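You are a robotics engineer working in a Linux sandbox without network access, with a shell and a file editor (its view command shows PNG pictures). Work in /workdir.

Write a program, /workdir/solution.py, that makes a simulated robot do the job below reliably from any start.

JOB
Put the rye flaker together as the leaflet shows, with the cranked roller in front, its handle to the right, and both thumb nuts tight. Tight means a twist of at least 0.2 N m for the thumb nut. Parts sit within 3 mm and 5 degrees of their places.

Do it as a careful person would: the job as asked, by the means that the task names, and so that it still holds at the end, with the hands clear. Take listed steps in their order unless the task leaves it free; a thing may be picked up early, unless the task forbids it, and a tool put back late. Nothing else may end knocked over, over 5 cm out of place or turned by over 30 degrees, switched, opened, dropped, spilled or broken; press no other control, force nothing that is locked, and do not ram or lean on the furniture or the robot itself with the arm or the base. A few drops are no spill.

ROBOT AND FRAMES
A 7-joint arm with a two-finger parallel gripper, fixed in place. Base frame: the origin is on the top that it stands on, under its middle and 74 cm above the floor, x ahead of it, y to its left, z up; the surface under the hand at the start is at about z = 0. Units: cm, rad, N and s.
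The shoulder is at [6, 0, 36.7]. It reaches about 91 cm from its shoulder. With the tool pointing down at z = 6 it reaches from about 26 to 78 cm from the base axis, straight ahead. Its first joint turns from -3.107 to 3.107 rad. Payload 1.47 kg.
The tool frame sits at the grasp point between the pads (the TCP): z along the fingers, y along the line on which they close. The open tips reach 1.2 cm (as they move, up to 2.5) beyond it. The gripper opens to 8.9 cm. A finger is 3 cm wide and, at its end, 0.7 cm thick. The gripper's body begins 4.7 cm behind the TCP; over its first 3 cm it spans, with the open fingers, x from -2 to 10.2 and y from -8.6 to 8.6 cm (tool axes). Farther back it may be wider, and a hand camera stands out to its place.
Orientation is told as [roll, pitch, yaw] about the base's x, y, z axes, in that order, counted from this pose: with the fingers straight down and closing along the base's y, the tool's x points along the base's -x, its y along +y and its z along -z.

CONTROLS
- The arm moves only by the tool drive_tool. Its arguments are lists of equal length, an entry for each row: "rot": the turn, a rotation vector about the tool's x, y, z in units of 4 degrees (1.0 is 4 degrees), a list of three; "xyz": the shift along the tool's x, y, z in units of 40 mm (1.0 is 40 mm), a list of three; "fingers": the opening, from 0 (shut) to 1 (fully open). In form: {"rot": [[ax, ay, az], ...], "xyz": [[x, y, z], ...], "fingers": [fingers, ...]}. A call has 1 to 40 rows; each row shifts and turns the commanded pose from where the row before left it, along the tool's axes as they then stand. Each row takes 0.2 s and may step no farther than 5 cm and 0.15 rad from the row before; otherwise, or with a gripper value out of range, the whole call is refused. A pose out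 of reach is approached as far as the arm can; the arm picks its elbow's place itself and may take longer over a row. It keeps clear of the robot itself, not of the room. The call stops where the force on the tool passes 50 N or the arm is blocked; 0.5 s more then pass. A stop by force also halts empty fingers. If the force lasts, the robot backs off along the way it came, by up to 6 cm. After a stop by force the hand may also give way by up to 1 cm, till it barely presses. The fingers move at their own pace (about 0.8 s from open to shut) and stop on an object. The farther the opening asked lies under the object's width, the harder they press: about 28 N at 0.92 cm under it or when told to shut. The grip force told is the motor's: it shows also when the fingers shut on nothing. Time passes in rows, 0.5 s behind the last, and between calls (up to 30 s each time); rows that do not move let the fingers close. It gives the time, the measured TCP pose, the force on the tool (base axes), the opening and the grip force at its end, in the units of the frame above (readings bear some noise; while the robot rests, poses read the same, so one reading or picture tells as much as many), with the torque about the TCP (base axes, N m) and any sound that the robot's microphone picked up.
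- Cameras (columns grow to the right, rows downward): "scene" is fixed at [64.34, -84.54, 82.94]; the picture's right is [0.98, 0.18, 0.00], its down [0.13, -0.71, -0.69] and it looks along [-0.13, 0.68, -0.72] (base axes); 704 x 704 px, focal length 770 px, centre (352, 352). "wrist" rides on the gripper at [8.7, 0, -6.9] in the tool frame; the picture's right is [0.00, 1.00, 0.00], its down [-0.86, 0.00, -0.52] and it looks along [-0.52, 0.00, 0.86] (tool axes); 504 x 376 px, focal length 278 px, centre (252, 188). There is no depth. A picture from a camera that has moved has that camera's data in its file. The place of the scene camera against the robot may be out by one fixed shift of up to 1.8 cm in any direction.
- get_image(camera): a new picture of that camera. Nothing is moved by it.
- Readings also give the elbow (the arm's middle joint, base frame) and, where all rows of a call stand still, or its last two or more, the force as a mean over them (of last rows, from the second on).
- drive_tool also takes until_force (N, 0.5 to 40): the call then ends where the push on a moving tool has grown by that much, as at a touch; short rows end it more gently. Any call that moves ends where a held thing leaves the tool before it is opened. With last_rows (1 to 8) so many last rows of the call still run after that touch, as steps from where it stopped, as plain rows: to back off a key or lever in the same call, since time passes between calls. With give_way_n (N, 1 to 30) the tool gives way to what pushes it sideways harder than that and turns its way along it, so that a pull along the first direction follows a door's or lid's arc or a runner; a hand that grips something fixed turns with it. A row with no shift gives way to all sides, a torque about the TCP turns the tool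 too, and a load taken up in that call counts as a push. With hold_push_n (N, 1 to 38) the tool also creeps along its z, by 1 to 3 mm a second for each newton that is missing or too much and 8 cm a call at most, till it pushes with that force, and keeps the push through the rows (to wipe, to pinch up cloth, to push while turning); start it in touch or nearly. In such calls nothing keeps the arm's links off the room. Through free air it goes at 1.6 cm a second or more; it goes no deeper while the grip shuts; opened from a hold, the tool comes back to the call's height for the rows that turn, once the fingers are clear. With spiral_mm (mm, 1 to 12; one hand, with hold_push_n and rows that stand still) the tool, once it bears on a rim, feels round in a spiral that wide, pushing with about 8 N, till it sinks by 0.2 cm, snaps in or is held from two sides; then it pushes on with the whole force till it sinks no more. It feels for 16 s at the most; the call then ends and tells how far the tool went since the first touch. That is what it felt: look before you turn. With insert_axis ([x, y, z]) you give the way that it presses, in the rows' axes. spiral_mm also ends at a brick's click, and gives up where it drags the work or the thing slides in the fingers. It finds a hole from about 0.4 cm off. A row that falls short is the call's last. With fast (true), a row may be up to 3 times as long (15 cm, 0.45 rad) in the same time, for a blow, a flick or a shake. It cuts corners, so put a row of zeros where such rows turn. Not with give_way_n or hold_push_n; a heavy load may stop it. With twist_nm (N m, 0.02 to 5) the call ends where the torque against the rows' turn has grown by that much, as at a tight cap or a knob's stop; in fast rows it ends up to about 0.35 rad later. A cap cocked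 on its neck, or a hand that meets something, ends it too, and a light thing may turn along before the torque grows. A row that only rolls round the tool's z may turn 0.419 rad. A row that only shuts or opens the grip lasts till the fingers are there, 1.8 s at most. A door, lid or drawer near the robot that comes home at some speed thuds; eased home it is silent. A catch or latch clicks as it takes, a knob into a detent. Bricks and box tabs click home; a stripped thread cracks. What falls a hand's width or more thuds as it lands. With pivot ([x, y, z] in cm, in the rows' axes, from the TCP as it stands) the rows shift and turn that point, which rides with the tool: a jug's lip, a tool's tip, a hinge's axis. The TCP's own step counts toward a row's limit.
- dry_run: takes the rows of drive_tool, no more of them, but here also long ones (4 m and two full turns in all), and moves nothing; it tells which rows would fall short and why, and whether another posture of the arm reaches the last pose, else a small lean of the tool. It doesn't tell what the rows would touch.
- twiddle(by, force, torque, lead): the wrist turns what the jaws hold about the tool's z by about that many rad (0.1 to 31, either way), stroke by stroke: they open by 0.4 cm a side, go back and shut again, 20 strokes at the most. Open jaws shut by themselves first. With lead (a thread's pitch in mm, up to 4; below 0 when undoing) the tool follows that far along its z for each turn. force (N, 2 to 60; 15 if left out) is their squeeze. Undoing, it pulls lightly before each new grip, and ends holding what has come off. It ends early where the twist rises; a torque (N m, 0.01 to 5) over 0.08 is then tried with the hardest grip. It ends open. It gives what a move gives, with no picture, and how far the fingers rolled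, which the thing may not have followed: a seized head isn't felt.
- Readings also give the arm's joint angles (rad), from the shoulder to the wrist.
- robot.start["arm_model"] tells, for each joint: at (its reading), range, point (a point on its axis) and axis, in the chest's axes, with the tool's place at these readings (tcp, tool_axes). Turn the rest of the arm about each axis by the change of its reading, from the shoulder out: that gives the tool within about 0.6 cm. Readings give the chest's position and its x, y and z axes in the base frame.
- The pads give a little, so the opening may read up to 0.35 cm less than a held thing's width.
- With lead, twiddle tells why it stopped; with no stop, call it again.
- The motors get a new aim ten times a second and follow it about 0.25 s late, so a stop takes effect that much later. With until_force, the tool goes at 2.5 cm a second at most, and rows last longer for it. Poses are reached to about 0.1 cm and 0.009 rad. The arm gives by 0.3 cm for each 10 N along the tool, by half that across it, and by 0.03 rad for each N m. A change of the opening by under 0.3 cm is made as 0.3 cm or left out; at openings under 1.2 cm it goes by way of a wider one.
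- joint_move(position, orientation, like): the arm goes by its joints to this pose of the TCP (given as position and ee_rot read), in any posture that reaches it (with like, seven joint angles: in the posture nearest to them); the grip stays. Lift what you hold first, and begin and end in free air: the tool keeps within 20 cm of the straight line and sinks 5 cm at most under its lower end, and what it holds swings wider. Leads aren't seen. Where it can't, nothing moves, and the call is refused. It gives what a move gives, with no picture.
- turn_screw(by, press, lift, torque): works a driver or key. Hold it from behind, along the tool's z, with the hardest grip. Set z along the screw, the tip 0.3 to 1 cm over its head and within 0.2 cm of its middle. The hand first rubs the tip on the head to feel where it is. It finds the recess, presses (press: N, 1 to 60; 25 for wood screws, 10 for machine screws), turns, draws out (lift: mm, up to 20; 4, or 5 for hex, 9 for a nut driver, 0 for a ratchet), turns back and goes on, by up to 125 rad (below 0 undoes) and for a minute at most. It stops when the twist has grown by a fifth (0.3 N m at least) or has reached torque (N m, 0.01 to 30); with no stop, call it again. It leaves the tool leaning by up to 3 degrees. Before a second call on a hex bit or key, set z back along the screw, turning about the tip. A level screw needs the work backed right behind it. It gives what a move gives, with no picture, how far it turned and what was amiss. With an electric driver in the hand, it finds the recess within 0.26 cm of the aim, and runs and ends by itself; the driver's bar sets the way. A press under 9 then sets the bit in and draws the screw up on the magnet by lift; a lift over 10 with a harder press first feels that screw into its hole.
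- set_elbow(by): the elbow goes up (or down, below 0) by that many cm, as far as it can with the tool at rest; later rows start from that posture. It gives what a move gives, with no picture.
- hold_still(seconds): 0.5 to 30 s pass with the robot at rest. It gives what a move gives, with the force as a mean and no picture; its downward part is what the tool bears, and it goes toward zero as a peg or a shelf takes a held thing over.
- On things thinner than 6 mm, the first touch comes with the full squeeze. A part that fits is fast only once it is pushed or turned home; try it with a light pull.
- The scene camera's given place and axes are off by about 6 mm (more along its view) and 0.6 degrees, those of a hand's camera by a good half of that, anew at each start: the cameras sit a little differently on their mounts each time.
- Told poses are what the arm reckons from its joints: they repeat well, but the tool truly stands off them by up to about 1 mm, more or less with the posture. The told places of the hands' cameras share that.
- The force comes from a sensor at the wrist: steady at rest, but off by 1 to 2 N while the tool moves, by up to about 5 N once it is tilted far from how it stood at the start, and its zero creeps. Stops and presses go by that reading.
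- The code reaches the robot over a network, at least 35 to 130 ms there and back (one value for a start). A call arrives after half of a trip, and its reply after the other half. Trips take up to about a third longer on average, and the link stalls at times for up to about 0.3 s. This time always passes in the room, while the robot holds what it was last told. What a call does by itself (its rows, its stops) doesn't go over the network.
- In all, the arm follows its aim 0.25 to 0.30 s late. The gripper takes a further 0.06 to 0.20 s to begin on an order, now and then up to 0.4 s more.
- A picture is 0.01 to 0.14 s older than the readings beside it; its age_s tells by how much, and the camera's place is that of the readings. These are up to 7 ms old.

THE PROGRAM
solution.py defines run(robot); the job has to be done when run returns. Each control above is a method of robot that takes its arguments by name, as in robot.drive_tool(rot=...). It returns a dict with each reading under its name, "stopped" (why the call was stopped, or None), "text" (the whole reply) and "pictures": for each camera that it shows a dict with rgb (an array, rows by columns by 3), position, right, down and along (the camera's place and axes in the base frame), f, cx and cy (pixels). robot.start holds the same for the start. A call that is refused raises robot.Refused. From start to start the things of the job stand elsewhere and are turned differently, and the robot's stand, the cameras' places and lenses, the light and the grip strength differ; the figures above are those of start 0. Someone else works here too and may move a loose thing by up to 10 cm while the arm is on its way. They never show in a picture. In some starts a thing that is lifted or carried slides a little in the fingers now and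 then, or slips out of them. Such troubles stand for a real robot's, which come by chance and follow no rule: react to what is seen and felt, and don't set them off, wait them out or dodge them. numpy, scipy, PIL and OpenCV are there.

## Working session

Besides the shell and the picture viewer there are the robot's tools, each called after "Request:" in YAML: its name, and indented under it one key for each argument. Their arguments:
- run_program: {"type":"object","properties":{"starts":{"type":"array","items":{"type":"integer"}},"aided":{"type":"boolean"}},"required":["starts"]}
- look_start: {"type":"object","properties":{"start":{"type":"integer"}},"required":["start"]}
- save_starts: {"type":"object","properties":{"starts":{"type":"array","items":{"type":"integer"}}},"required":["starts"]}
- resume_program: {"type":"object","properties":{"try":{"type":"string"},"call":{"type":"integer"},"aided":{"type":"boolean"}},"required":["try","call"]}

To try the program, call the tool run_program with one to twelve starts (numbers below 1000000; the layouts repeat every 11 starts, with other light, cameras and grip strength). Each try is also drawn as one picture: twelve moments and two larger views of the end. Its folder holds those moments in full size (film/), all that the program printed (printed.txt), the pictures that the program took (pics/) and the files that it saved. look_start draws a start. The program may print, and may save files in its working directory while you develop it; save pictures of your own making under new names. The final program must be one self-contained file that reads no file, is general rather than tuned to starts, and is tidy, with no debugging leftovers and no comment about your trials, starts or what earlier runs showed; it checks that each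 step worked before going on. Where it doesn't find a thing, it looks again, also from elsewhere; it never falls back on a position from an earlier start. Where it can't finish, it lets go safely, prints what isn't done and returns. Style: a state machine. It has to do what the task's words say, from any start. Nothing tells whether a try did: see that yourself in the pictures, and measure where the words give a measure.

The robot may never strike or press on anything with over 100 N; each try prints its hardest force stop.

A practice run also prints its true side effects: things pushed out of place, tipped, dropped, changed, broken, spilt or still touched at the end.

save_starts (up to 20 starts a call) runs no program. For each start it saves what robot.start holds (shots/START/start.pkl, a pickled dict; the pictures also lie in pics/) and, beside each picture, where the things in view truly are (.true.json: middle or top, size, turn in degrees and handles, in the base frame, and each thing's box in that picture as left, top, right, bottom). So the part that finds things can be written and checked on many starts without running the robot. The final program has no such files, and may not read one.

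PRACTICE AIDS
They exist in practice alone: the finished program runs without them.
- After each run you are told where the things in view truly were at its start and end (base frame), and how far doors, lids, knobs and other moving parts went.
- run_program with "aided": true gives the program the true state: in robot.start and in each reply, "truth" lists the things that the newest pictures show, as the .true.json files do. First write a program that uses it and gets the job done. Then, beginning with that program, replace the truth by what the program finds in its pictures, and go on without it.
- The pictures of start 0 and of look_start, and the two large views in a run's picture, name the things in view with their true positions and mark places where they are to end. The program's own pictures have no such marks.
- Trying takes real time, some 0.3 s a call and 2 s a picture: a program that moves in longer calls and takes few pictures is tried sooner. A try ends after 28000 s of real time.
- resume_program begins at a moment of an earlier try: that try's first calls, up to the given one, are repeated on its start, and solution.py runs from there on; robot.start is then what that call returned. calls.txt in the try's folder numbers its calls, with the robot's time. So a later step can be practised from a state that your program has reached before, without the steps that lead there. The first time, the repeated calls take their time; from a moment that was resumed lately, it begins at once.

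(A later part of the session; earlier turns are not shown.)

View /workdir/w/b.png

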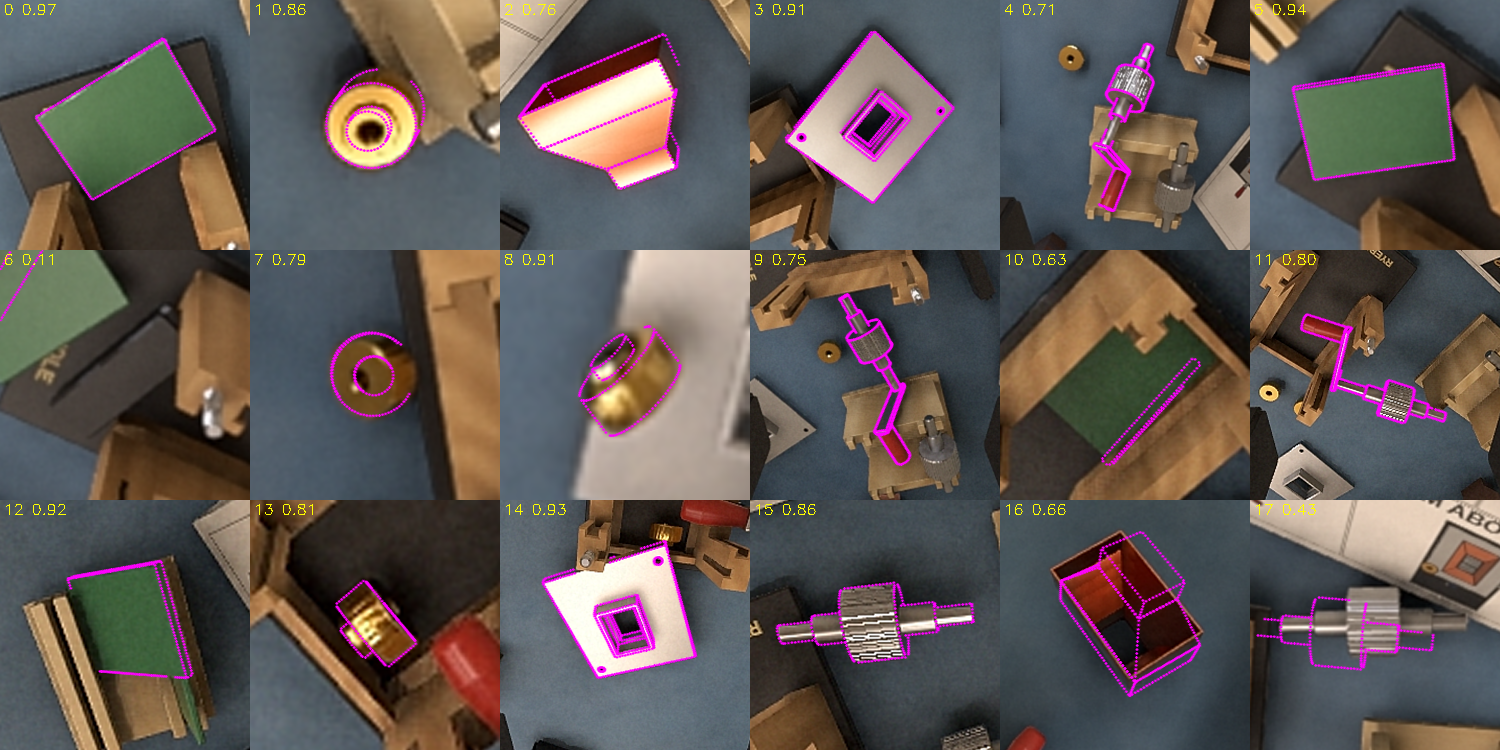

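```bash
cd /workdir && wc -l src/*.py && cat src/a_head.py src/b_geom.py src/c_parts.py
```

```text
    22 src/a_head.py
   196 src/b_geom.py
   249 src/c_parts.py
   427 src/d_vision.py
   180 src/e_arm.py
   121 src/f_world.py
   320 src/g_plan.py
   162 src/h_hand.py
   183 src/i_eyes.py
   311 src/j_job.py
  2171 total
"""Put the rye flaker together as its leaflet shows.

Lengths are in cm, angles in rad, forces in N. A pose is a 4 x 4 matrix in the base frame.
The parts are found by their colours and measured by fitting their edges in the hand camera's
pictures. A state machine (class Job) takes them through the leaflet's steps.
"""
import collections
import contextlib
import copy
import functools
import heapq
import itertools
import re

import cv2
import numpy as np
from scipy import ndimage
from scipy.spatial import ConvexHull
from scipy.spatial.transform import Rotation

PI = np.pi
UP = np.array([0.0, 0.0, 1.0])


# ---------------------------------------------------------------- poses and shapes

def pose(at=(0, 0, 0), turn=None):
    T = np.eye(4)
    T[:3, 3] = at
    if turn is not None:
        T[:3, :3] = turn
    return T


def turned(vector):
    """The rotation matrix of a rotation vector."""
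    return cv2.Rodrigues(np.asarray(vector, float))[0]


def turn_vector(R):
    return Rotation.from_matrix(R).as_rotvec()


def spin(axis, angle):
    """A pose that is only turned, about x, y or z (axis 0, 1 or 2)."""
    return pose(turn=turned(np.eye(3)[axis] * angle))


def upright(x, y, yaw, z=0.0):
    return pose((x, y, z)) @ spin(2, yaw)


def inverse(T):
    return pose(-T[:3, :3].T @ T[:3, 3], T[:3, :3].T)


def placed(T, points):
    return np.asarray(points, float) @ T[:3, :3].T + T[:3, 3]


def shifted(T, by):
    return pose(T[:3, 3] + by, T[:3, :3])


def yaw_of(T):
    return np.arctan2(T[1, 0], T[0, 0])


def wrap(angle):
    return (angle + PI) % (2 * PI) - PI


def gap(A, B):
    """Distance and angle between two poses."""
    return np.linalg.norm(A[:3, 3] - B[:3, 3]), np.linalg.norm(turn_vector(A[:3, :3].T @ B[:3, :3]))


class Solid:
    """A convex body: its corners, the planes of its faces and the lines that show in a picture."""

    def __init__(self, corners, lines=(), rings=(), tube=None):
        self.corners = np.array(corners, float)
        self.planes = np.unique(np.round(ConvexHull(self.corners).equations, 5), axis=0)
        self.lines, self.rings, self.tube = list(lines), list(rings), tube


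def loft(lower, upper):
    """The solid between two polygons."""
    lower, upper = np.array(lower, float), np.array(upper, float)
    lines = list(zip(lower, upper))
    for rim in (lower, upper):
        lines += zip(rim, np.roll(rim, 1, 0))
    return Solid(np.vstack([lower, upper]), lines)


def oblong(xs, ys, z):
    return [(xs[0], ys[0], z), (xs[1], ys[0], z), (xs[1], ys[1], z), (xs[0], ys[1], z)]


def span(size):
    return (-size, size) if np.isscalar(size) else size


def box(xs, ys, zs):
    """A box; a single number stands for that far to both sides."""
    xs, ys, zs = span(xs), span(ys), span(zs)
    return loft(oblong(xs, ys, zs[0]), oblong(xs, ys, zs[1]))


def circle(centre, axis, radius, count):
    """Points on a circle, and its tangents there."""
    u = np.cross(axis, np.eye(3)[np.argmin(np.abs(axis))])
    u /= np.linalg.norm(u)
    v = np.cross(axis, u)
    a = (np.arange(count)[:, None] + 0.5) * 2 * PI / count
    return centre + radius * (np.cos(a) * u + np.sin(a) * v), np.cos(a) * v - np.sin(a) * u


def rod(start, end, radius):
    start, end = np.array(start, float), np.array(end, float)
    axis = (end - start) / np.linalg.norm(end - start)
    corners = np.vstack([circle(c, axis, radius, 12)[0] for c in (start, end)])
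    return Solid(corners, rings=[(c, axis, radius) for c in (start, end)], tube=(start, end, radius))


def walls(outer, inner, zs):
    """Four walls round an oblong hole; outer and inner are half sizes."""
    return ([box((s * inner[0], s * outer[0]), outer[1], zs) for s in (-1, 1)]
            + [box(inner[0], (s * inner[1], s * outer[1]), zs) for s in (-1, 1)])


class Shape:
    """A union of convex solids, with points along the edges that can be seen on it."""

    def __init__(self, solids, rings=(), step=0.25):
        self.solids = solids
        self.planes = np.vstack([s.planes for s in solids])
        self.first_plane = np.cumsum([0] + [len(s.planes) for s in solids[:-1]])
        self.corners = np.vstack([s.corners for s in solids])
        self.low, self.high = self.corners.min(0), self.corners.max(0)
        self.middle = (self.low + self.high) / 2
        self.radius = np.linalg.norm(self.corners - self.middle, axis=1).max()
        self.step = step
        points, tangents = [], []
        for a, b in (line for s in solids for line in s.lines):
            length = np.linalg.norm(b - a)
            count = max(1, int(length / step))
            points.append(a + (b - a) * (np.arange(count)[:, None] + 0.5) / count)
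            tangents.append(np.tile((b - a) / length, (count, 1)))
        self.points, self.tangents = np.zeros((0, 3)), np.zeros((0, 3))
        if points:
            points, tangents = np.vstack(points), np.vstack(tangents)
            keep = self.is_edge(points, tangents)
            self.points, self.tangents = points[keep], tangents[keep]
        for centre, axis, radius in list(rings) + [r for s in solids for r in s.rings]:
            points, tangents = circle(np.array(centre), np.array(axis), radius, max(16, int(2 * PI * radius / step)))
            self.points, self.tangents = np.vstack([self.points, points]), np.vstack([self.tangents, tangents])
        tubes = [np.linspace(s.corners[:12], s.corners[12:], 6).reshape(-1, 3) for s in solids if s.tube]
        self.probes = np.vstack([self.corners, self.points] + tubes)

    def filling(self):
        """Points all through its body."""
        points = np.random.default_rng(0).uniform(self.low, self.high, (3000, 3))
        return points[self.distance(points) < 0][:80]

    def distance(self, points):
        """Roughly how far points lie outside (below 0: inside)."""
        heights = points @ self.planes[:, :3].T + self.planes[:, 3]
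        return np.maximum.reduceat(heights, self.first_plane, axis=1).min(1)

    def nearest(self, points, most):
        """The least distance of these points, if it is under `most`."""
        points = points[np.all((points > self.low - most) & (points < self.high + most), axis=1)]
        return min(most, self.distance(points).min()) if len(points) else most

    def is_edge(self, points, tangents):
        """False where solids meet flush, or inside."""
        u = np.cross(tangents, np.eye(3)[np.argmin(np.abs(tangents), axis=1)])
        u /= np.linalg.norm(u, axis=1, keepdims=True)
        v = np.cross(tangents, u)
        angles = (np.arange(16) + 0.5) * PI / 8
        inside = sum(self.distance(points + 0.02 * (np.cos(a) * u + np.sin(a) * v)) < 1e-4 for a in angles)
        return (inside != 8) & (inside != 16)

    def edges(self, eye):
        """Edge points and tangents, with the outlines of the round solids as the eye has them."""
        points, tangents = [self.points], [self.tangents]
        for start, end, radius in (s.tube for s in self.solids if s.tube):
            length = np.linalg.norm(end - start)
            axis = (end - start) / length
            out = eye - start - axis * ((eye - start) @ axis)
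            far = np.linalg.norm(out)
            if far > 1.2 * radius:
                count = max(2, int(length / self.step))
                along = start + (end - start) * (np.arange(count)[:, None] + 0.5) / count
                aside = np.cross(axis, out / far) * np.sqrt(1 - (radius / far) ** 2)
                for s in (-1, 1):
                    points.append(along + radius * (s * aside + out * radius / far ** 2))
                    tangents.append(np.tile(axis, (count, 1)))
        return np.vstack(points), np.vstack(tangents)

    def crossing(self, eye, points, grown=0.0):
        """Where the rays from the eye (0) through the points (1) first enter the shape; inf if never."""
        rate = (points - eye) @ self.planes[:, :3].T
        height = self.planes[:, :3] @ eye + self.planes[:, 3] - grown
        t = -height / np.where(np.abs(rate) < 1e-9, 1e-9, rate)
        enter = np.maximum.reduceat(np.where(rate <= -1e-9, t, 0.0), self.first_plane, axis=1)
        leave = np.minimum.reduceat(np.where(rate <= -1e-9, np.inf, t), self.first_plane, axis=1)
        return np.where(enter < leave, enter, np.inf).min(1)


def apart(shape, T, other, U, most):
    """The room between two placed shapes, if it is under `most`."""
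    if np.linalg.norm(placed(T, shape.middle) - placed(U, other.middle)) > shape.radius + other.radius + most:
        return most
    into = inverse(U) @ T
    return shape.nearest(placed(inverse(into), other.probes), other.nearest(placed(into, shape.probes), most))


# ---------------------------------------------------------------- the things of the job
# The frame's axes: origin on the table between its cheeks, x to its right, -y to its front.

SIDES = (-1, 1)
FLOOR, SILL, POST_TOP, PLATE_TOP, STUD_TOP = 1.3, 6.0, 11.6, 12.4, 13.8
STUD = np.array([4.5, 5.1])
THREAD_START = 0.56  # how high over its seat a nut meets the thread
NUT_PITCH = 0.8  # mm
NUT_TWIST, TIGHT = 0.32, 0.22  # N m: what is aimed at, and the least that is accepted


def frame_shape():
    solids = [box(6.0, (-11.5, 7.0), (0, FLOOR)), box(3.6, (5.5, 6.0), (FLOOR, 3.95))]
    posts = (SILL, POST_TOP)
    for a in SIDES:
        rail = [(a * 2.87, -5.1), (a * 3.3, -6.0), (a * 3.6, -6.0), (a * 3.6, 5.5), (a * 2.87, 5.5)]
        solids += [box((a * 3.6, a * 5.2), 6.0, (FLOOR, SILL)),
                   loft([p + (FLOOR,) for p in rail], [p + (2.45,) for p in rail]),
                   rod((*(a * STUD), POST_TOP), (*(a * STUD), STUD_TOP), 0.24)]
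        for b in SIDES:
            solids += [box((a * 3.6, a * 4.05), (b * 3.6, b * 4.0), posts),
                       box((a * 4.75, a * 5.2), (b * 3.6, b * 4.0), posts),
                       box((a * 4.0, a * 5.2), (b * 4.0, b * 6.0), posts),
                       box((a * 3.6, a * 4.0), (b * 4.0, b * 4.75), posts),
                       box((a * 3.6, a * 4.0), (b * 5.25, b * 6.0), posts)]
    return Shape(solids)


def catcher_shape():
    """Its edges are rounded: only its foot, its knob and the outline of its rim show sharply."""
    sides = [((s * 2.69, -4.9), (s * 2.69, 4.9)) for s in SIDES] + [((-2.2, s * 5.39), (2.2, s * 5.39)) for s in SIDES]
    soft = [rod((*a, 3.29), (*b, 3.29), 0.11) for a, b in sides] + walls((2.78, 5.48), (2.6, 5.3), (0.3, 3.29))
    foot = Solid(box(2.69, 5.39, (0, 0.3)).corners, [np.array([(*a, 0), (*b, 0)]) for a, b in sides])
    knob = [rod((0, -5.5, 1.8), (0, -6.5, 1.8), 0.47), rod((0, -6.5, 1.8), (0, -7.45, 1.8), 0.87)]
    return Shape([Solid(solid.corners, tube=solid.tube) for solid in soft] + [foot] + knob)


def tongues(height):
    return [box(0.3, (s * 3.55, s * 3.95), (0, height)) for s in SIDES]


def bearing_shape():
    horns = [box(0.8, (s * 2.6, s * 3.55), (2.0, 3.0)) for s in SIDES]
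    return Shape([box(0.8, 3.55, (0, 2.0)), box(0.8, 1.5, (2.0, 3.0))] + horns + tongues(3.0), step=0.15)


def roller_shape(cranked):
    solids = [rod((-r, 0, 0), (r, 0, 0), radius) for r, radius in ((1.5, 2.0), (3.5, 0.8))]
    solids.append(rod((-5.6, 0, 0), (6.8 if cranked else 5.6, 0, 0), 0.5))
    if cranked:
        solids += [box((6.8, 7.2), 0.72, (-6.55, 0.7)), rod((7.2, 0, -5.85), (11.5, 0, -5.85), 0.85)]
    return Shape(solids, step=0.2)


def plate_shape():
    holes = [((*(s * STUD), 0.8), UP, 0.33) for s in SIDES]
    return Shape(walls((5.4, 6.2), (1.2, 1.9), (0, 0.8)) + walls((1.95, 2.65), (1.6, 2.3), (0.8, 2.2)), holes)


def hopper_shape():
    flare = loft(oblong(span(1.5), span(2.2), 1.7), oblong(span(2.77), span(4.57), 4.95))
    return Shape([box(1.5, 2.2, (0, 1.7)), flare] + walls((2.77, 4.57), (2.67, 4.47), (4.95, 7.2)))


def rest_shape():
    solids = [box(5.6, 6.2, (0, 0.7))] + [box((s * 3.8, s * 5.0), 5.5, (0.7, 7.25)) for s in SIDES]
    for s, k, j in itertools.product(SIDES, repeat=3):
        solids.append(box((s * 3.8, s * 5.0), (k * 3.85 + j * 0.58, k * 3.85 + j * 1.2), (7.25, 7.95)))
    return Shape(solids)


def holder_shape():
    rails = [box(5.0, (k * 2.75 + j * 0.27, k * 2.75 + j * 1.07), (0.5, 2.1)) for k in SIDES for j in SIDES]
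    return Shape([box(5.0, 4.5, (0, 0.5))] + rails)


def leaflet_shape():
    """A leaning sheet on a foot; the origin is the middle of its lower edge and it faces -y."""
    side = [(0, 0), (19.3, 0), (15.1, 26.5)]
    corners = [(s * 21.0, y, z) for s in SIDES for y, z in side]
    rim = np.array([(-21.0, 0, 0), (21.0, 0, 0), (21.0, 15.1, 26.5), (-21.0, 15.1, 26.5)])
    return Shape([Solid(corners, zip(rim, np.roll(rim, 1, 0)))], step=0.6)


SHAPES = {
    "frame": frame_shape(),
    "catcher": catcher_shape(),
    "bearing": bearing_shape(),
    "cranked roller": roller_shape(True),
    "plain roller": roller_shape(False),
    "keeper": Shape([box(0.8, 3.55, (0, 2.5))] + tongues(2.5), step=0.15),
    "panel": Shape([box(3.95, 0.2, (0, 5.6))], step=0.15),
    "plate": plate_shape(),
    "nut": Shape([rod((0, 0, 0.4), (0, 0, 1.6), 1.3), rod((0, 0, 0), (0, 0, 0.4), 0.6)],
                 [((0, 0, 1.6), UP, 0.36)], step=0.1),
    "hopper": hopper_shape(),
    "rest": rest_shape(),
    "holder": holder_shape(),
    "leaflet": leaflet_shape(),
}

COLOURS = {"frame": "wood", "rest": "wood", "holder": "wood", "leaflet": "pale", "catcher": "pale",
           "bearing": "bronze", "cranked roller": "pale", "plain roller": "pale", "keeper": "black",
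           "panel": "green", "plate": "pale", "nut": "bronze", "hopper": "copper"}

# A spot of another colour that tells which way round a thing is.
MARKS = {"catcher": ("blue", (0, -7.0, 1.8)), "cranked roller": ("red", (9.4, 0, -5.85))}

# In how many turns about its z a thing looks the same.
TURNS = dict.fromkeys(SHAPES, 2) | {"frame": 1, "leaflet": 1, "catcher": 1, "cranked roller": 1, "nut": 12}

# What a carrier holds at the start, and its slots.
CARRIED = {"rest": (("cranked roller", "plain roller"), [(0, s * 3.85, 7.8) for s in SIDES]),
           "holder": (("panel", "panel"), [(0, s * 2.75, 0.5) for s in SIDES])}
CARRIER = {kind: carrier for carrier, (kinds, _) in CARRIED.items() for kind in kinds}

# The other ways in which a part may come to lie: turned about its x or y by so many degrees, and
# how many times it has to be taken and turned from there till it is upright.
TIPPED = {"catcher": [(0, -90, 1), (1, 90, 2), (1, -90, 2), (1, 180, 2)],
          "bearing": [(1, 90, 1), (1, 180, 2)], "keeper": [(1, 90, 1)], "panel": [(0, 90, 1)],
          "cranked roller": [(0, 78.7, 1), (0, -78.7, 1)], "nut": [(1, 90, 1), (1, 180, 2)],
          "hopper": [(1, 75.6, 1), (0, 64.4, 1), (0, 180, 2)]}


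def resting(kind, turn):
    """The pose of a thing that rests on the table with this turn, its middle over the origin."""
    x, y, _ = placed(turn, SHAPES[kind].middle)
    return shifted(turn, (-x, -y, -placed(turn, SHAPES[kind].corners)[:, 2].min()))


def ranked_lies(kind):
    return [(turns, resting(kind, spin(axis, np.radians(angle))))
            for axis, angle, turns in [(0, 0, 0)] + TIPPED.get(kind, [])]


def lies(kind):
    """The ways in which a thing can lie on the bare table."""
    return [lie for _, lie in ranked_lies(kind)[kind in ("cranked roller", "panel"):]]


def better_lies(kind, T):
    """The lies that are nearer to upright than the pose T is, and after them the one that it has."""
    ranked = ranked_lies(kind)
    ranked += [(turns, lie @ spin(2, PI)) for turns, lie in ranked if TURNS[kind] > 1 and abs(lie[2, 2]) < 0.9]
    rank, own = max(ranked, key=lambda way: way[1][2, :3] @ T[2, :3])
    return [lie for turns, lie in ranked if turns < rank] + [own]


def roll_of(kind, T):
    """How far a roller is turned about its axle: it is gripped and seated with its crank as it is."""
    return spin(0, np.arctan2(T[2, 1], T[2, 2]) * (CARRIER.get(kind) == "rest"))


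# The leaflet's steps in their order: a part, its seat in the frame's axes, and how high over
# the seat it first meets its guides.
Step = collections.namedtuple("Step", "kind seat entry")
STEPS = ([Step("catcher", (0, 0, FLOOR), 1.2)]
         + [Step("bearing", (s * 4.4, 0, SILL), 5.6) for s in SIDES]
         + [Step("cranked roller", (0, -2.05, 8.5), 1.4), Step("plain roller", (0, 2.05, 8.5), 1.4)]
         + [Step("keeper", (s * 4.4, 0, 9.0), 2.6) for s in SIDES]
         + [Step("panel", (0, s * 5.0, SILL), 5.6) for s in SIDES]
         + [Step("plate", (0, 0, POST_TOP), 2.2)]
         + [Step("nut", (*(s * STUD), PLATE_TOP), 1.4) for s in SIDES]
         + [Step("hopper", (0, 0, PLATE_TOP), 1.4)])

# Ways to pinch a part, in its own axes: the line on which the fingers close, the point between the
# pads, the width there, the lowest height for the tips on the upright part, how far the tips reach
# past the point, and how much less this way is liked.
Pinch = collections.namedtuple("Pinch", "closing point width low past cost", defaults=(1.2, 0.0))
ALONG_X, ALONG_Y, ALONG_Z = np.eye(3)
DRUM_ENDS = Pinch(ALONG_X, (0, 0, 0), 3.0, -9, past=-1.0, cost=0.3)
DRUM = Pinch(ALONG_Y, (0, 0, 0), 4.0, -1.4, past=1.4)
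PINCHES = {
    "catcher": [Pinch(ALONG_X, (0, y, 1.7), 5.6, 0.7, cost=0.1 * abs(y + 2)) for y in (-3.8, -2, 0, 2, 3.8)]
    + [Pinch(ALONG_X, (s * 2.7, y, 2.2), 0.2, 1.0, cost=2) for s in SIDES for y in (-2, 0, 2)]
    + [Pinch(ALONG_Z, (s * 2.3, y, 1.7), 3.4, 0, cost=1) for s in SIDES for y in (-3.5, -1.5, 0.5)],
    "bearing": [Pinch(ALONG_X, (0, y, 1.5), 1.6, 0.8, cost=abs(y)) for y in (0, -1.5, 1.5)]
    + [Pinch(ALONG_Y, (0, 0, 1.5), 7.9, 0.4, cost=2), Pinch(ALONG_Z, (0, 0, 1.5), 3.0, 0, cost=1)],
    "cranked roller": [DRUM, DRUM_ENDS],
    "plain roller": [DRUM, DRUM_ENDS],
    "keeper": [Pinch(ALONG_X, (0, y, 1.25), 1.6, 0.7, cost=abs(y)) for y in (0, -1.5, 1.5)]
    + [Pinch(ALONG_Y, (0, 0, 1.25), 7.9, 0.3, cost=2)]
    + [Pinch(ALONG_Z, (0, y, 1.25), 2.5, 0, cost=1 + 0.3 * abs(y)) for y in (0, -2, 2)],
    "panel": [Pinch(ALONG_Y, (x, 0, 4.9), 0.4, 4.05, cost=abs(x)) for x in (0, -1.5, 1.5)]
    + [Pinch(ALONG_X, (0, 0, 3.6), 7.9, 2.6, cost=2)]
    + [Pinch(ALONG_Z, (x, 0, 2.8), 5.6, 0, cost=1 + 0.3 * abs(x)) for x in (0, -2, 2)],
    "plate": [Pinch(ALONG_X, (0, 0, 1.5), 3.9, 1.0), Pinch(ALONG_Y, (0, 0, 1.5), 5.3, 1.0, cost=0.1)],
    "nut": [Pinch(placed(spin(2, k * PI / 6), ALONG_X), (0, 0, 1.0), 2.6, 0.35) for k in range(6)],
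    "hopper": [Pinch(ALONG_X, (0, y, 5.9), 5.54, 4.7, cost=0.5 * abs(y)) for y in (0, -2, 2)]
    + [Pinch(ALONG_Y, (0, s * 4.52, 6.3), 0.1, 5.3, cost=2) for s in SIDES]
    + [Pinch(ALONG_Y, (x, s * 4.52, 6.5), 0.1, 5.3, past=0.0, cost=3) for s in SIDES for x in (-1.2, -0.7, 0.7, 1.2)]
    + [Pinch(ALONG_X, (s * 2.72, y, 6.3), 0.1, 5.3, cost=2) for s in SIDES for y in (-2, 0, 2)],
}

# ---------------------------------------------------------------- the robot's own shapes

FULL_OPEN = 8.88
FINGERS_DOWN = pose(turn=np.diag([-1.0, 1.0, -1.0]))
HAND_CAMERA = pose((8.66, 0, -6.91), np.array([[0, -0.856, -0.517], [1, 0, 0], [0, -0.517, 0.856]]))
STAND = Shape([box((-14.0, 13.7), (-13.0, 22.0), (6.5, 10.0)), rod((0, 0, 0), (0, 0, 6.5), 11.2),
               rod((6, 0, 10), (6, 0, 42), 6.5)], step=0.8)


def tip_reach(width):
    """How far the finger tips stand beyond the TCP at this opening."""
    return np.sqrt(5.5 ** 2 - (width / 2 - 0.85) ** 2) - 3.0


def slab(half_x, outline):
    return loft([(-half_x, y, z) for y, z in outline], [(half_x, y, z) for y, z in outline])


def body_shape():
    """The hand without its fingers, with the camera on its bracket."""
    camera = [(7.3, -7.9), (9.6, -6.6), (10.9, -8.7), (8.7, -10.1)]
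    bracket = [(3.3, -12.3), (3.3, -11.0), (8.0, -8.3), (8.5, -9.5)]
    solids = [loft(oblong(span(2.4), span(5.0), -4.7), oblong(span(3.8), span(5.0), -15.0)),
              box((-5.6, -2.9), 1.5, (-12.0, -8.3))]
    for half_y, outline in ((1.3, camera), (0.6, bracket)):
        solids.append(loft([(x, -half_y, z) for x, z in outline], [(x, half_y, z) for x, z in outline]))
    return Shape(solids, step=0.8)


BODY = body_shape()


@functools.lru_cache(maxsize=None)
def fingers_at(width):
    h, e = width / 2, tip_reach(width)
    knuckle = [(h + 0.5, e - 4.2), (h + 1.7, e - 4.1), (h + 5.1, e - 6.6), (h + 4.3, e - 8.8), (h + 0.5, e - 5.2)]
    link = [(h + 0.5, e - 4.2), (h + 1.6, e - 5.0), (2.6, -6.8), (1.4, -6.4)]
    solids = []
    for s in SIDES:
        solids += [box(1.55, (s * h, s * (h + 0.75)), (e - 4.2, e)),
                   box(0.95, (s * (h + 0.75), s * (h + 1.4)), (e - 4.2, e - 1.0)),
                   slab(1.3, [(s * y, z) for y, z in knuckle]),
                   slab(1.4, [(s * y, z) for y, z in link])]
    return Shape(solids, step=0.45)


def finger_shape(width):
    return fingers_at(round(float(np.clip(width, 0.1, FULL_OPEN)), 1))


def tool_pose(at, yaw, pitch=0.0, roll=0.0):
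    """Fingers down, turned by yaw; a pitch above 0 swings them toward the side of the camera."""
    return pose(at) @ spin(2, yaw) @ spin(0, roll) @ spin(1, pitch) @ FINGERS_DOWN
```

```bash
cd /workdir && cat src/d_vision.py
```

```text
# ---------------------------------------------------------------- pictures and edge fitting

# Ranges of warmth, greenness and brightness, each against the table's.
PAINTS = {
    "table": ((-0.14, 0.12), (-0.05, 0.05), (-0.9, 0.6)),
    "black": ((0.1, 0.58), (-0.1, 0.05), (-9, -0.1)),
    "pale": ((0.22, 0.64), (-0.08, 0.04), (-0.5, 9)),
    "wood": ((0.65, 1.35), (-0.02, 0.11), (-1.0, 9)),
    "bronze": ((0.5, 9), (0.085, 0.4), (-9, 9)),
    "green": ((0.1, 0.75), (0.12, 9), (-9, 9)),
    "copper": ((0.4, 9), (-9, -0.025), (-9, 9)),
    "red": ((0.3, 9), (-9, -0.07), (-9, 9)),
    "blue": ((-9, 0.12), (-9, -0.035), (-9, 9)),
}
GLARE = {"pale": (240, 225, 0), "bronze": (240, 225, 0), "copper": (240, 0, 0)}  # shine hides the colour from here on


class View:
    """A picture and its camera. mount (a pose) corrects the told place of a hand camera."""

    def __init__(self, picture, mount=None, blockers=()):
        self.rgb = np.asarray(picture["rgb"], np.uint8)
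        axes = np.array([picture["right"], picture["down"], picture["along"]], float).T
        self.told = pose(picture["position"], Rotation.from_matrix(axes).as_matrix())
        self.mount = np.eye(4) if mount is None else mount
        self.f = float(picture["f"])
        self.centre = np.array([picture["cx"], picture["cy"]], float) - 0.5
        self.size = np.array(self.rgb.shape[1::-1])
        self.blockers = list(blockers)
        root = np.sqrt(self.rgb.astype(np.float32) / 255)
        grey = root.mean(2, keepdims=True)
        colour = cv2.GaussianBlur(root - grey, (0, 0), 0.8)
        self.tones = cv2.GaussianBlur(grey, (0, 0), 0.5)[..., None] + 2.0 * colour

    @property
    def camera(self):
        return self.told @ self.mount

    @property
    def eye(self):
        return self.camera[:3, 3]

    def colours(self):
        logs = np.log(cv2.GaussianBlur(self.rgb.astype(np.float32), (0, 0), 0.7) + 8)
        colours = logs @ np.float32([[1, -1 / 2, 1 / 3], [0, 1, 1 / 3], [-1, -1 / 2, 1 / 3]])
        warmth = colours[..., 0]
        return colours - np.median(colours[warmth < np.percentile(warmth, 5) + 0.1], axis=0)

    def paint(self, name):
        low, high = np.array(PAINTS[name]).T
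        glare = np.all(self.rgb > GLARE.get(name, 255), axis=2)
        return (cv2.inRange(self.colours, low, high) > 0) | glare

    def table_points(self):
        """Places where the table's top shows."""
        patches = ndimage.label(ndimage.binary_opening(self.paint("table"), iterations=3))[0]
        large = np.bincount(patches.ravel()) > 1500
        large[0] = False
        return self.on_level(np.argwhere(large[patches][::4, ::4])[:, ::-1] * 4, 0)[:, :2]

    def uncovered(self, others):
        """The pixels that show neither the hand nor the others."""
        mask = np.zeros(self.rgb.shape[:2], np.uint8)
        for shape, T in self.blockers + list(others):
            for solid in shape.solids:
                corners = placed(T, solid.corners)
                if np.any((corners - self.eye) @ self.camera[:3, 2] > 1):
                    outline = cv2.convexHull(np.clip(self.project(corners), -1e4, 1e4).astype(np.int32))
                    cv2.fillConvexPoly(mask, outline, 1)
        mask[[0, -1]] = mask[:, [0, -1]] = 1
        return cv2.dilate(mask, np.ones((5, 5))) == 0

    def project(self, points):
        q = placed(inverse(self.camera), points)
        return self.centre + self.f * q[..., :2] / np.maximum(q[..., 2:], 1e-3)

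    def within(self, pixels, margin=0):
        return np.all((pixels >= margin) & (pixels <= self.size - 1 - margin), axis=-1)

    def rays(self, pixels):
        q = np.concatenate([(pixels - self.centre) / self.f, np.ones_like(pixels[..., :1])], -1)
        return q @ self.camera[:3, :3].T

    def on_level(self, pixels, z):
        rays = self.rays(np.asarray(pixels, float))
        return self.eye + rays * (z - self.eye[2]) / np.minimum(rays[..., 2:], -1e-3)

    def sees(self, points, others=(), grown=0.15):
        """Which points are in the picture and hidden neither by the hand nor by the others."""
        seen = self.within(self.project(points), 4)
        for shape, T in self.blockers + list(others):
            back = inverse(T)
            eye, local = placed(back, self.eye), placed(back, points)
            way = local - eye
            t = np.clip(way @ (shape.middle - eye) / np.sum(way * way, 1), 0, 1)
            near = seen & (np.linalg.norm(eye + t[:, None] * way - shape.middle, axis=1) < shape.radius + 0.5)
            if near.any():
                seen[near] = shape.crossing(eye, local[near], grown) >= 1
        return seen


def pick(image, pixels):
    """The image's values at places between its pixels."""
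    flat = pixels.reshape(-1, 2).astype(np.float32)
    count = len(flat)
    flat = np.vstack([flat, np.zeros((1024 - count % 1024, 2), np.float32)]).reshape(-1, 1024, 2)
    values = cv2.remap(image, flat, None, cv2.INTER_LINEAR, borderMode=cv2.BORDER_REPLICATE)
    return values.reshape((-1,) + image.shape[2:])[:count].reshape(pixels.shape[:-1] + image.shape[2:])


def visible_edges(shape, T, view, others=()):
    """The edge points (in the shape's own axes) that the view shows, with their tangents."""
    eye = placed(inverse(T), view.eye)
    points, tangents = shape.edges(eye)
    way = points - eye
    far = np.linalg.norm(way, axis=1)
    keep = np.abs(np.sum(way * tangents, 1)) < 0.94 * far
    keep &= view.within(view.project(placed(T, points)), 4)
    keep[keep] = shape.crossing(eye, points[keep], -0.004) >= 1 - 0.01 / far[keep]
    keep[keep] = view.sees(placed(T, points[keep]), others)
    return points[keep], tangents[keep]


def find_edges(view, points, tangents, reach):
    """Look across the expected edges. Gives their normals, where they are found, and how clearly."""
    pixels = view.project(points)
    along = view.project(points + 0.01 * tangents) - pixels
    along /= np.linalg.norm(along, axis=1, keepdims=True) + 1e-9
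    normals = along[:, ::-1] * (1, -1)
    steps = np.arange(-np.ceil(reach) - 1.5, np.ceil(reach) + 1.51, 0.5)
    grid = pixels[:, None] + steps[:, None] * normals[:, None]
    profile = sum(pick(view.tones, grid + k * along[:, None]) for k in (-1.2, 0, 1.2)) / 3
    slope = np.linalg.norm(profile[:, 2:] - profile[:, :-2], axis=2)
    before, here, after, steps = slope[:, :-2], slope[:, 1:-1], slope[:, 2:], steps[2:-2]
    merit = np.sqrt(here) * ((here >= before) & (here > after)) * np.exp(-(steps / reach) ** 2)
    rows, best = np.arange(len(points)), merit.argmax(1)
    b, h, a = before[rows, best], here[rows, best], after[rows, best]
    offset = steps[best] + np.clip(0.25 * (b - a) / (b - 2 * h + a - 1e-9), -0.25, 0.25)
    clear = np.clip((h - 0.015) / 0.05, 0, 1) * (merit[rows, best] > 0)
    return normals, pixels + offset[:, None] * normals, clear


DOUBTFUL, LIKELY, SURE = 0.42, 0.58, 0.74  # scores of a search

# How far a thing may be off, along and about x, y and z.
ON_TABLE = (3.0, 3.0, 0.02, 0.001, 0.001, 0.5)
ANYHOW = (1.0, 1.0, 0.5, 0.2, 0.2, 0.3)
IN_SLOT = (0.3, 0.05, 0.02, 0.001, 0.001, 0.005)
IN_SEAT = (0.2, 0.2, 0.2, 0.03, 0.03, 0.03)
IN_HAND = (0.3, 0.04, 0.1, 0.005, 0.04, 0.005)
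SAGGED = (0.001, 0.001, 0.3, 0.001, 0.001, 0.001)
SLIPPED = (0.3, 0.01, 0.5, 0.002, 0.1, 0.002)
MOUNT_PLAY = (0.3, 0.3, 0.3, 0.005, 0.005, 0.005)


def nudged(T, twist):
    return T @ pose(twist[:3], turned(twist[3:]))


def fit(shape, T, views, others=(), slack=0.6, play=ON_TABLE, about=None, calibrate=False):
    """Move a shape till its edges lie on those in the pictures.

    slack: how far from their places the edges are looked for at first.
    play: how far it may be off along and about the axes of the pose `about` (upright if left out).
    With calibrate the camera's mount is fitted too. Gives the pose and the share of edges found.
    """
    about = pose(T[:3, 3]) if about is None else about
    rest = inverse(about) @ T
    stiff = 1 / np.r_[play, MOUNT_PLAY if calibrate else np.full(6, 1e-6)] ** 2
    total, mount = np.zeros(12), views[0].mount
    start = mount.copy()
    for share in (1.0, 0.8, 0.55, 0.35, 0.2, 0.0):
        found = []
        for view in views:
            points, tangents = visible_edges(shape, T, view, others)
            if len(points):
                world = placed(T, points)
                reach = max(2.0, share * slack * view.f / np.linalg.norm(world.mean(0) - view.eye))
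                found.append((view, points, reach) + find_edges(view, world, tangents @ T[:3, :3].T, reach))
        if not found:
            return T, 0.0
        for _ in range(3):
            H, g = np.diag(stiff), -stiff * total
            for view, points, reach, normals, targets, clear in found:
                world = placed(T, points)
                q = placed(inverse(view.camera), world)
                miss = np.sum(normals * (targets - view.project(world)), 1)
                pull = np.c_[normals, -np.sum(normals * q[:, :2], 1) / q[:, 2]] * view.f / q[:, 2:]
                own = pull @ view.camera[:3, :3].T @ about[:3, :3]
                J = np.hstack([own, np.cross(placed(inverse(about), world), own), -pull, np.cross(pull, q)])
                weight = 0.25 * clear / (1 + (miss / max(0.6, 0.3 * reach)) ** 2)
                H += J.T @ (J * weight[:, None])
                g += J.T @ (weight * miss)
            total += np.linalg.solve(H, g)
            T = nudged(about, total[:6]) @ rest
            if calibrate:
                mount[:] = nudged(start, total[6:])
    return T, agreement(shape, T, views, others)


def tally(shape, T, views, others):
    """How many of a shape's edge points the pictures show in their place, and how many they should."""
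    hits = count = 0
    for view in views:
        points, tangents = visible_edges(shape, T, view, others)
        if len(points):
            world = placed(T, points)
            allowed = max(1.3, 0.07 * view.f / np.linalg.norm(world - view.eye, axis=1).mean())
            normals, targets, clear = find_edges(view, world, tangents @ T[:3, :3].T, 2 * allowed)
            miss = np.sum(normals * (targets - view.project(world)), 1)
            hits += np.sum(clear * np.exp(-(miss / allowed) ** 4))
            count += len(points)
    return hits, count


def agreement(shape, T, views, others=()):
    hits, count = tally(shape, T, views, others)
    return hits / max(count, 30)


def traced(shape, T, view, others):
    """A copy of a placed shape whose edges are the ones that this picture shows on it."""
    dx, dy = (cv2.Sobel(view.tones, -1, *order) for order in ((1, 0), (0, 1)))
    pixels = np.argwhere(cv2.Canny(np.int16(1000 * dx), np.int16(1000 * dy), 120, 200))[:, ::-1].astype(float)
    dx, dy = pick(dx, pixels), pick(dy, pixels)
    heading = np.arctan2(2 * np.sum(dx * dy, 1), np.sum(dx * dx - dy * dy, 1)) / 2
    tangents = np.c_[-np.sin(heading), np.cos(heading)] @ view.camera[:3, :2].T
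    _, pixels, clear = find_edges(view, view.eye + view.rays(pixels), tangents, 1.0)
    far = shape.crossing(placed(inverse(T), view.eye), placed(inverse(T), view.eye + view.rays(pixels)), 0.1)
    points = view.eye + view.rays(pixels) * np.minimum(far, 99.0)[:, None]
    good = np.isfinite(far) & (clear > 0.5) & view.sees(points, others)
    across, along = (np.flatnonzero(good & ((np.abs(np.sin(heading)) > 0.5) == way)) for way in (True, False))
    keep = np.r_[across, along[::len(along) // (len(across) + 1) + 1]]  # edges across the picture tell of a slide
    found = copy.copy(shape)
    found.solids, found.points, found.tangents = [], placed(inverse(T), points[keep]), tangents[keep] @ T[:3, :3]
    return found


def best_of(fits):
    return max(fits, key=lambda found: found[1])


class Search:
    """Looks for a kind of thing in some views: first by its colour and outline, then by its edges."""

    def __init__(self, kind, views, others=()):
        self.kind, self.shape, self.others = kind, SHAPES[kind], list(others)
        self.layers = {}
        for view in views:
            table = view.paint("table")
            own = 0.3 * ~table + 0.7 * view.paint(COLOURS[kind])
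            mark = view.paint(MARKS[kind][0]) if kind in MARKS else table
            layers = np.dstack([np.ones_like(own), own, table, mark]) * view.uncovered(others)[..., None]
            self.layers[view] = layers.astype(np.float32)
        self.rim = 0.5 + 0.1 * self.shape.radius
        points = np.random.default_rng(0).uniform(self.shape.low - self.rim, self.shape.high + self.rim, (6000, 3))
        outside = self.shape.distance(points) / self.rim
        self.inner, self.outer = points[outside < 0][:60], points[(outside > 0.4) & (outside < 1)][:200]

    def best_views(self, T):
        """The few views that show most of a thing at this pose."""
        shown = {view: pick(layers, view.project(placed(T, self.inner)))[:, 0].mean() ** 2
                 / np.linalg.norm(view.eye - T[:3, 3]) for view, layers in self.layers.items()}
        return sorted(shown, key=shown.get)[-4:]

    def shares(self, views, points_for, shifts):
        """For each shift, the shares of the points that show the thing's colour, the table and the mark."""
        total = np.full((len(shifts), 4), (4.0, 0, 0, 0))
        for view in views:
            total += pick(self.layers[view], view.project(points_for(view) + shifts[:, None])).sum(1)
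        return (total[:, 1:] / total[:, :1]).T

    def match(self, views, T, shifts=np.zeros((1, 3))):
        """How well the thing's colour lies inside its outline and the table's round it."""
        def around(view):
            missed = np.isinf(self.shape.crossing(placed(inverse(T), view.eye), self.outer, 0.3 * self.rim))
            return placed(T, self.outer[missed])

        score = self.shares(views, lambda view: placed(T, self.inner), shifts)[0]
        score *= 0.3 + 0.7 * self.shares(views, around, shifts)[1]
        if self.kind in MARKS:
            spot = placed(T, circle(np.array(MARKS[self.kind][1]), UP, 0.4, 12)[0])
            score *= 0.65 + 0.5 * self.shares(views, lambda view: spot, shifts)[2]
        return score

    def has_gone(self, T):
        """Whether the table shows where the thing should be."""
        return self.shares(self.layers, lambda view: placed(T, self.inner), np.zeros((1, 3)))[1, 0] > 0.65

    def settle(self, T, slack, play=ON_TABLE):
        """Fit the edges from this pose on; the score counts both edges and colour."""
        views = self.best_views(T)
        T, edges = fit(self.shape, T, views, self.others, slack, play)
        return T, np.sqrt(edges * self.match(views, T)[0])

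    def likeliest(self, fits):
        """The best of some fits; of those that are nearly as good, the one that accounts for most edges."""
        T, score = best_of(fits)
        views, close = self.best_views(T), [found for found in fits if found[1] >= 0.85 * score]
        return max(close, key=lambda found: np.dot(tally(self.shape, found[0], views, self.others), (2, -1)))

    def near(self, at, lie):
        """The best pose near a place, lying in this way, and its score."""
        steps = np.linspace(-1, 1, 11) * (0.5 + 0.45 * self.shape.radius)
        shifts = np.array([(x, y, 0) for x in steps for y in steps])
        turns = TURNS[self.kind] if abs(lie[2, 2]) > 0.9 else 1
        views, tried = self.best_views(pose(at) @ lie), []
        for yaw in np.arange(0, 2 * PI / turns, self.rim / self.shape.radius):
            T = upright(at[0], at[1], yaw) @ lie
            scores = self.match(views, T, shifts)
            tried.append((scores.max(), yaw, shifted(T, shifts[scores.argmax()])))
        tried.sort(key=lambda t: -t[0])
        best, yaws = (tried[0][2], 0.0), []
        for score, yaw, T in tried:
            fresh = all(abs(wrap((yaw - y) * turns)) / turns > 0.6 for y in yaws)
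            if score > max(0.25, 0.7 * tried[0][0]) and fresh and len(yaws) < 4:
                yaws.append(yaw)
                best = best_of([best, self.settle(T, 0.8 * self.rim)])
        return best

    def among(self, cells, ways):
        """The best pose, lying in one of these ways, at the cells that have most of the thing's colour."""
        cloud = np.array([placed(spin(2, 2.4 * k) @ ways[k % len(ways)], p) for k, p in enumerate(self.inner[:24])])
        ring = circle(np.zeros(3), UP, self.shape.radius + 2, 12)[0]
        votes = self.shares(self.layers, lambda view: cloud, cells)[0]
        votes *= np.minimum(0.3 + self.shares(self.layers, lambda view: ring, cells)[1], 1)
        best = (np.eye(4), 0.0)
        for _ in range(5):
            if best[1] > SURE or votes.max() < 0.25:
                break
            at = cells[votes.argmax()]
            best = best_of([best, self.likeliest([self.near(at, lie) for lie in ways])])
            votes[np.linalg.norm(cells - at, axis=1) < self.shape.radius] = 0
        return best


def coloured(kind, T, views, others):
    """The share of a placed thing's visible body that shows its colour."""
    points = placed(T, SHAPES[kind].filling)
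    shown = np.concatenate([pick(np.float32(view.paint(COLOURS[kind])), view.project(points[view.sees(points, others)]))
                            for view in views])
    return shown.sum() / (len(shown) + 3)


class Hunt:
    """Looks for a fallen thing that may lie on or against others, in any turn.

    Its colour in the views carves out a hull in space. Poses are bred to fit into that hull, and the
    best of them are fitted by their edges.
    """

    def __init__(self, kind, views, things):
        self.kind, self.shape, self.views = kind, SHAPES[kind], views
        self.others = [(thing.shape, thing.T) for thing in things]
        alike = [(thing.shape, thing.T) for thing in things
                 if COLOURS[kind] in (COLOURS[thing.kind], {"frame": "black"}.get(thing.kind))]
        self.own = [np.float32(np.maximum(view.paint(COLOURS[kind]) & view.uncovered(alike),
                                          0.6 * (~view.paint("table") & view.uncovered(self.others))))
                    for view in views]
        self.rng = np.random.default_rng(0)

    def carve(self, masks, low, high, step):
        """For each cell of a box, the share of the views onto it in which it shows on the mask."""
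        grid = np.stack(np.meshgrid(*(np.arange(a, b, step) for a, b in zip(low, high)), indexing="ij"), -1)
        points = grid.reshape(-1, 3)
        pixels = [view.project(points) for view in self.views]
        shown = np.array([pick(mask, at) * view.within(at) for mask, view, at in zip(masks, self.views, pixels)])
        some, hull = shown.sum(0) > 1.1, np.zeros(len(points))
        seen = np.array([view.sees(points[some], self.others, 0.0) for view in self.views])
        hull[some] = ((shown[:, some] * seen).sum(0) / (seen.sum(0) + 0.5)) ** 2
        return hull.reshape(grid.shape[:3])

    def places(self, cells):
        """The two places over these cells that have most of the thing's colour."""
        low, high = cells.min(0) + 0.5 * UP, cells.max(0) + 17 * UP
        hull = ndimage.gaussian_filter(self.carve(self.own, low, high, 1.0), 0.2 * self.shape.radius, mode="constant")
        over = np.round(cells - low)[:, :2].astype(int).clip(0, np.array(hull.shape[:2]) - 1)
        columns = hull[over[:, 0], over[:, 1]]
        for _ in range(2):
            k, z = np.unravel_index(columns.argmax(), columns.shape)
            yield cells[k] + (z + 0.5) * UP
            columns[np.linalg.norm(cells - cells[k], axis=1) < self.shape.radius + 2] = 0

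    def breed(self, at):
        """Poses near this place that lie low and fill the hull well, the best first."""
        shape, radius, rng, count = self.shape, self.shape.radius, self.rng, 300
        step, low, high = radius / 16, np.maximum(at - 1.8 * radius, (-MAP, -MAP, 0)), at + 1.8 * radius
        hull, pivot = self.carve(self.own, low, high, step), shape.filling.mean(0)
        shell = rng.uniform(shape.low - 4 * step, shape.high + 4 * step, (3000, 3))
        shell = shell[np.abs(shape.distance(shell) - 3 * step) < step][:80]
        terms = [(1.0, hull, np.vstack([shape.filling, rng.permutation(shape.probes)[:60]])), (-WS, hull, shell)]
        if self.kind in MARKS:
            paint, spot = MARKS[self.kind]
            masks = [np.float32(view.paint(paint)) for view in self.views]
            terms.append((0.4, self.carve(masks, low, high, step), circle(np.array(spot), UP, 0.4, 12)[0]))
        turns, shifts = Rotation.random(count, random_state=0).as_matrix(), np.tile(at, (count, 1))
        for blur in (3.0, 2.0, 1.2, 0.7):
            soft = [(w, ndimage.gaussian_filter(cells, blur, mode="constant"), body) for w, cells, body in terms]
            merit = np.full(count, -np.inf)
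            for attempt in range(50):
                size = (attempt > 0) * blur * rng.exponential(0.6, (count, 1))
                R = Rotation.from_rotvec(0.1 * size * rng.normal(size=(count, 3))).as_matrix() @ turns
                t = np.clip(shifts + step * size * rng.normal(size=(count, 3)), low, high)
                fill = -WG * t[:, 2] / radius
                for weight, cells, body in soft:
                    places = (R @ (body - pivot).T + (t - low)[..., None]) / step
                    fill += weight * ndimage.map_coordinates(cells, places.transpose(1, 0, 2), order=1).mean(1)
                better = fill > merit
                turns[better], shifts[better], merit[better] = R[better], t[better], fill[better]
        return [pose(shifts[k], turns[k]) @ pose(-pivot) for k in np.argsort(-merit)]

    def settle(self, T):
        for slack in (0.15 * self.shape.radius, 0.4):
            T, edges = fit(self.shape, T, self.views, self.others, slack, ANYHOW, pose(placed(T, self.shape.middle)))
        return T, np.sqrt(edges * coloured(self.kind, T, self.views, self.others))

    def near(self, at):
        """Fits of the best few poses near this place that differ from each other."""
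        starts, filling = [], self.shape.filling
        for T in self.breed(at):
            fresh = all(self.shape.distance(placed(inverse(U) @ T, filling)).max() > 0.1 * self.shape.radius
                        for U in starts)
            starts += [T] * (fresh and len(starts) < 8)
        return [self.settle(T) for T in starts]
```

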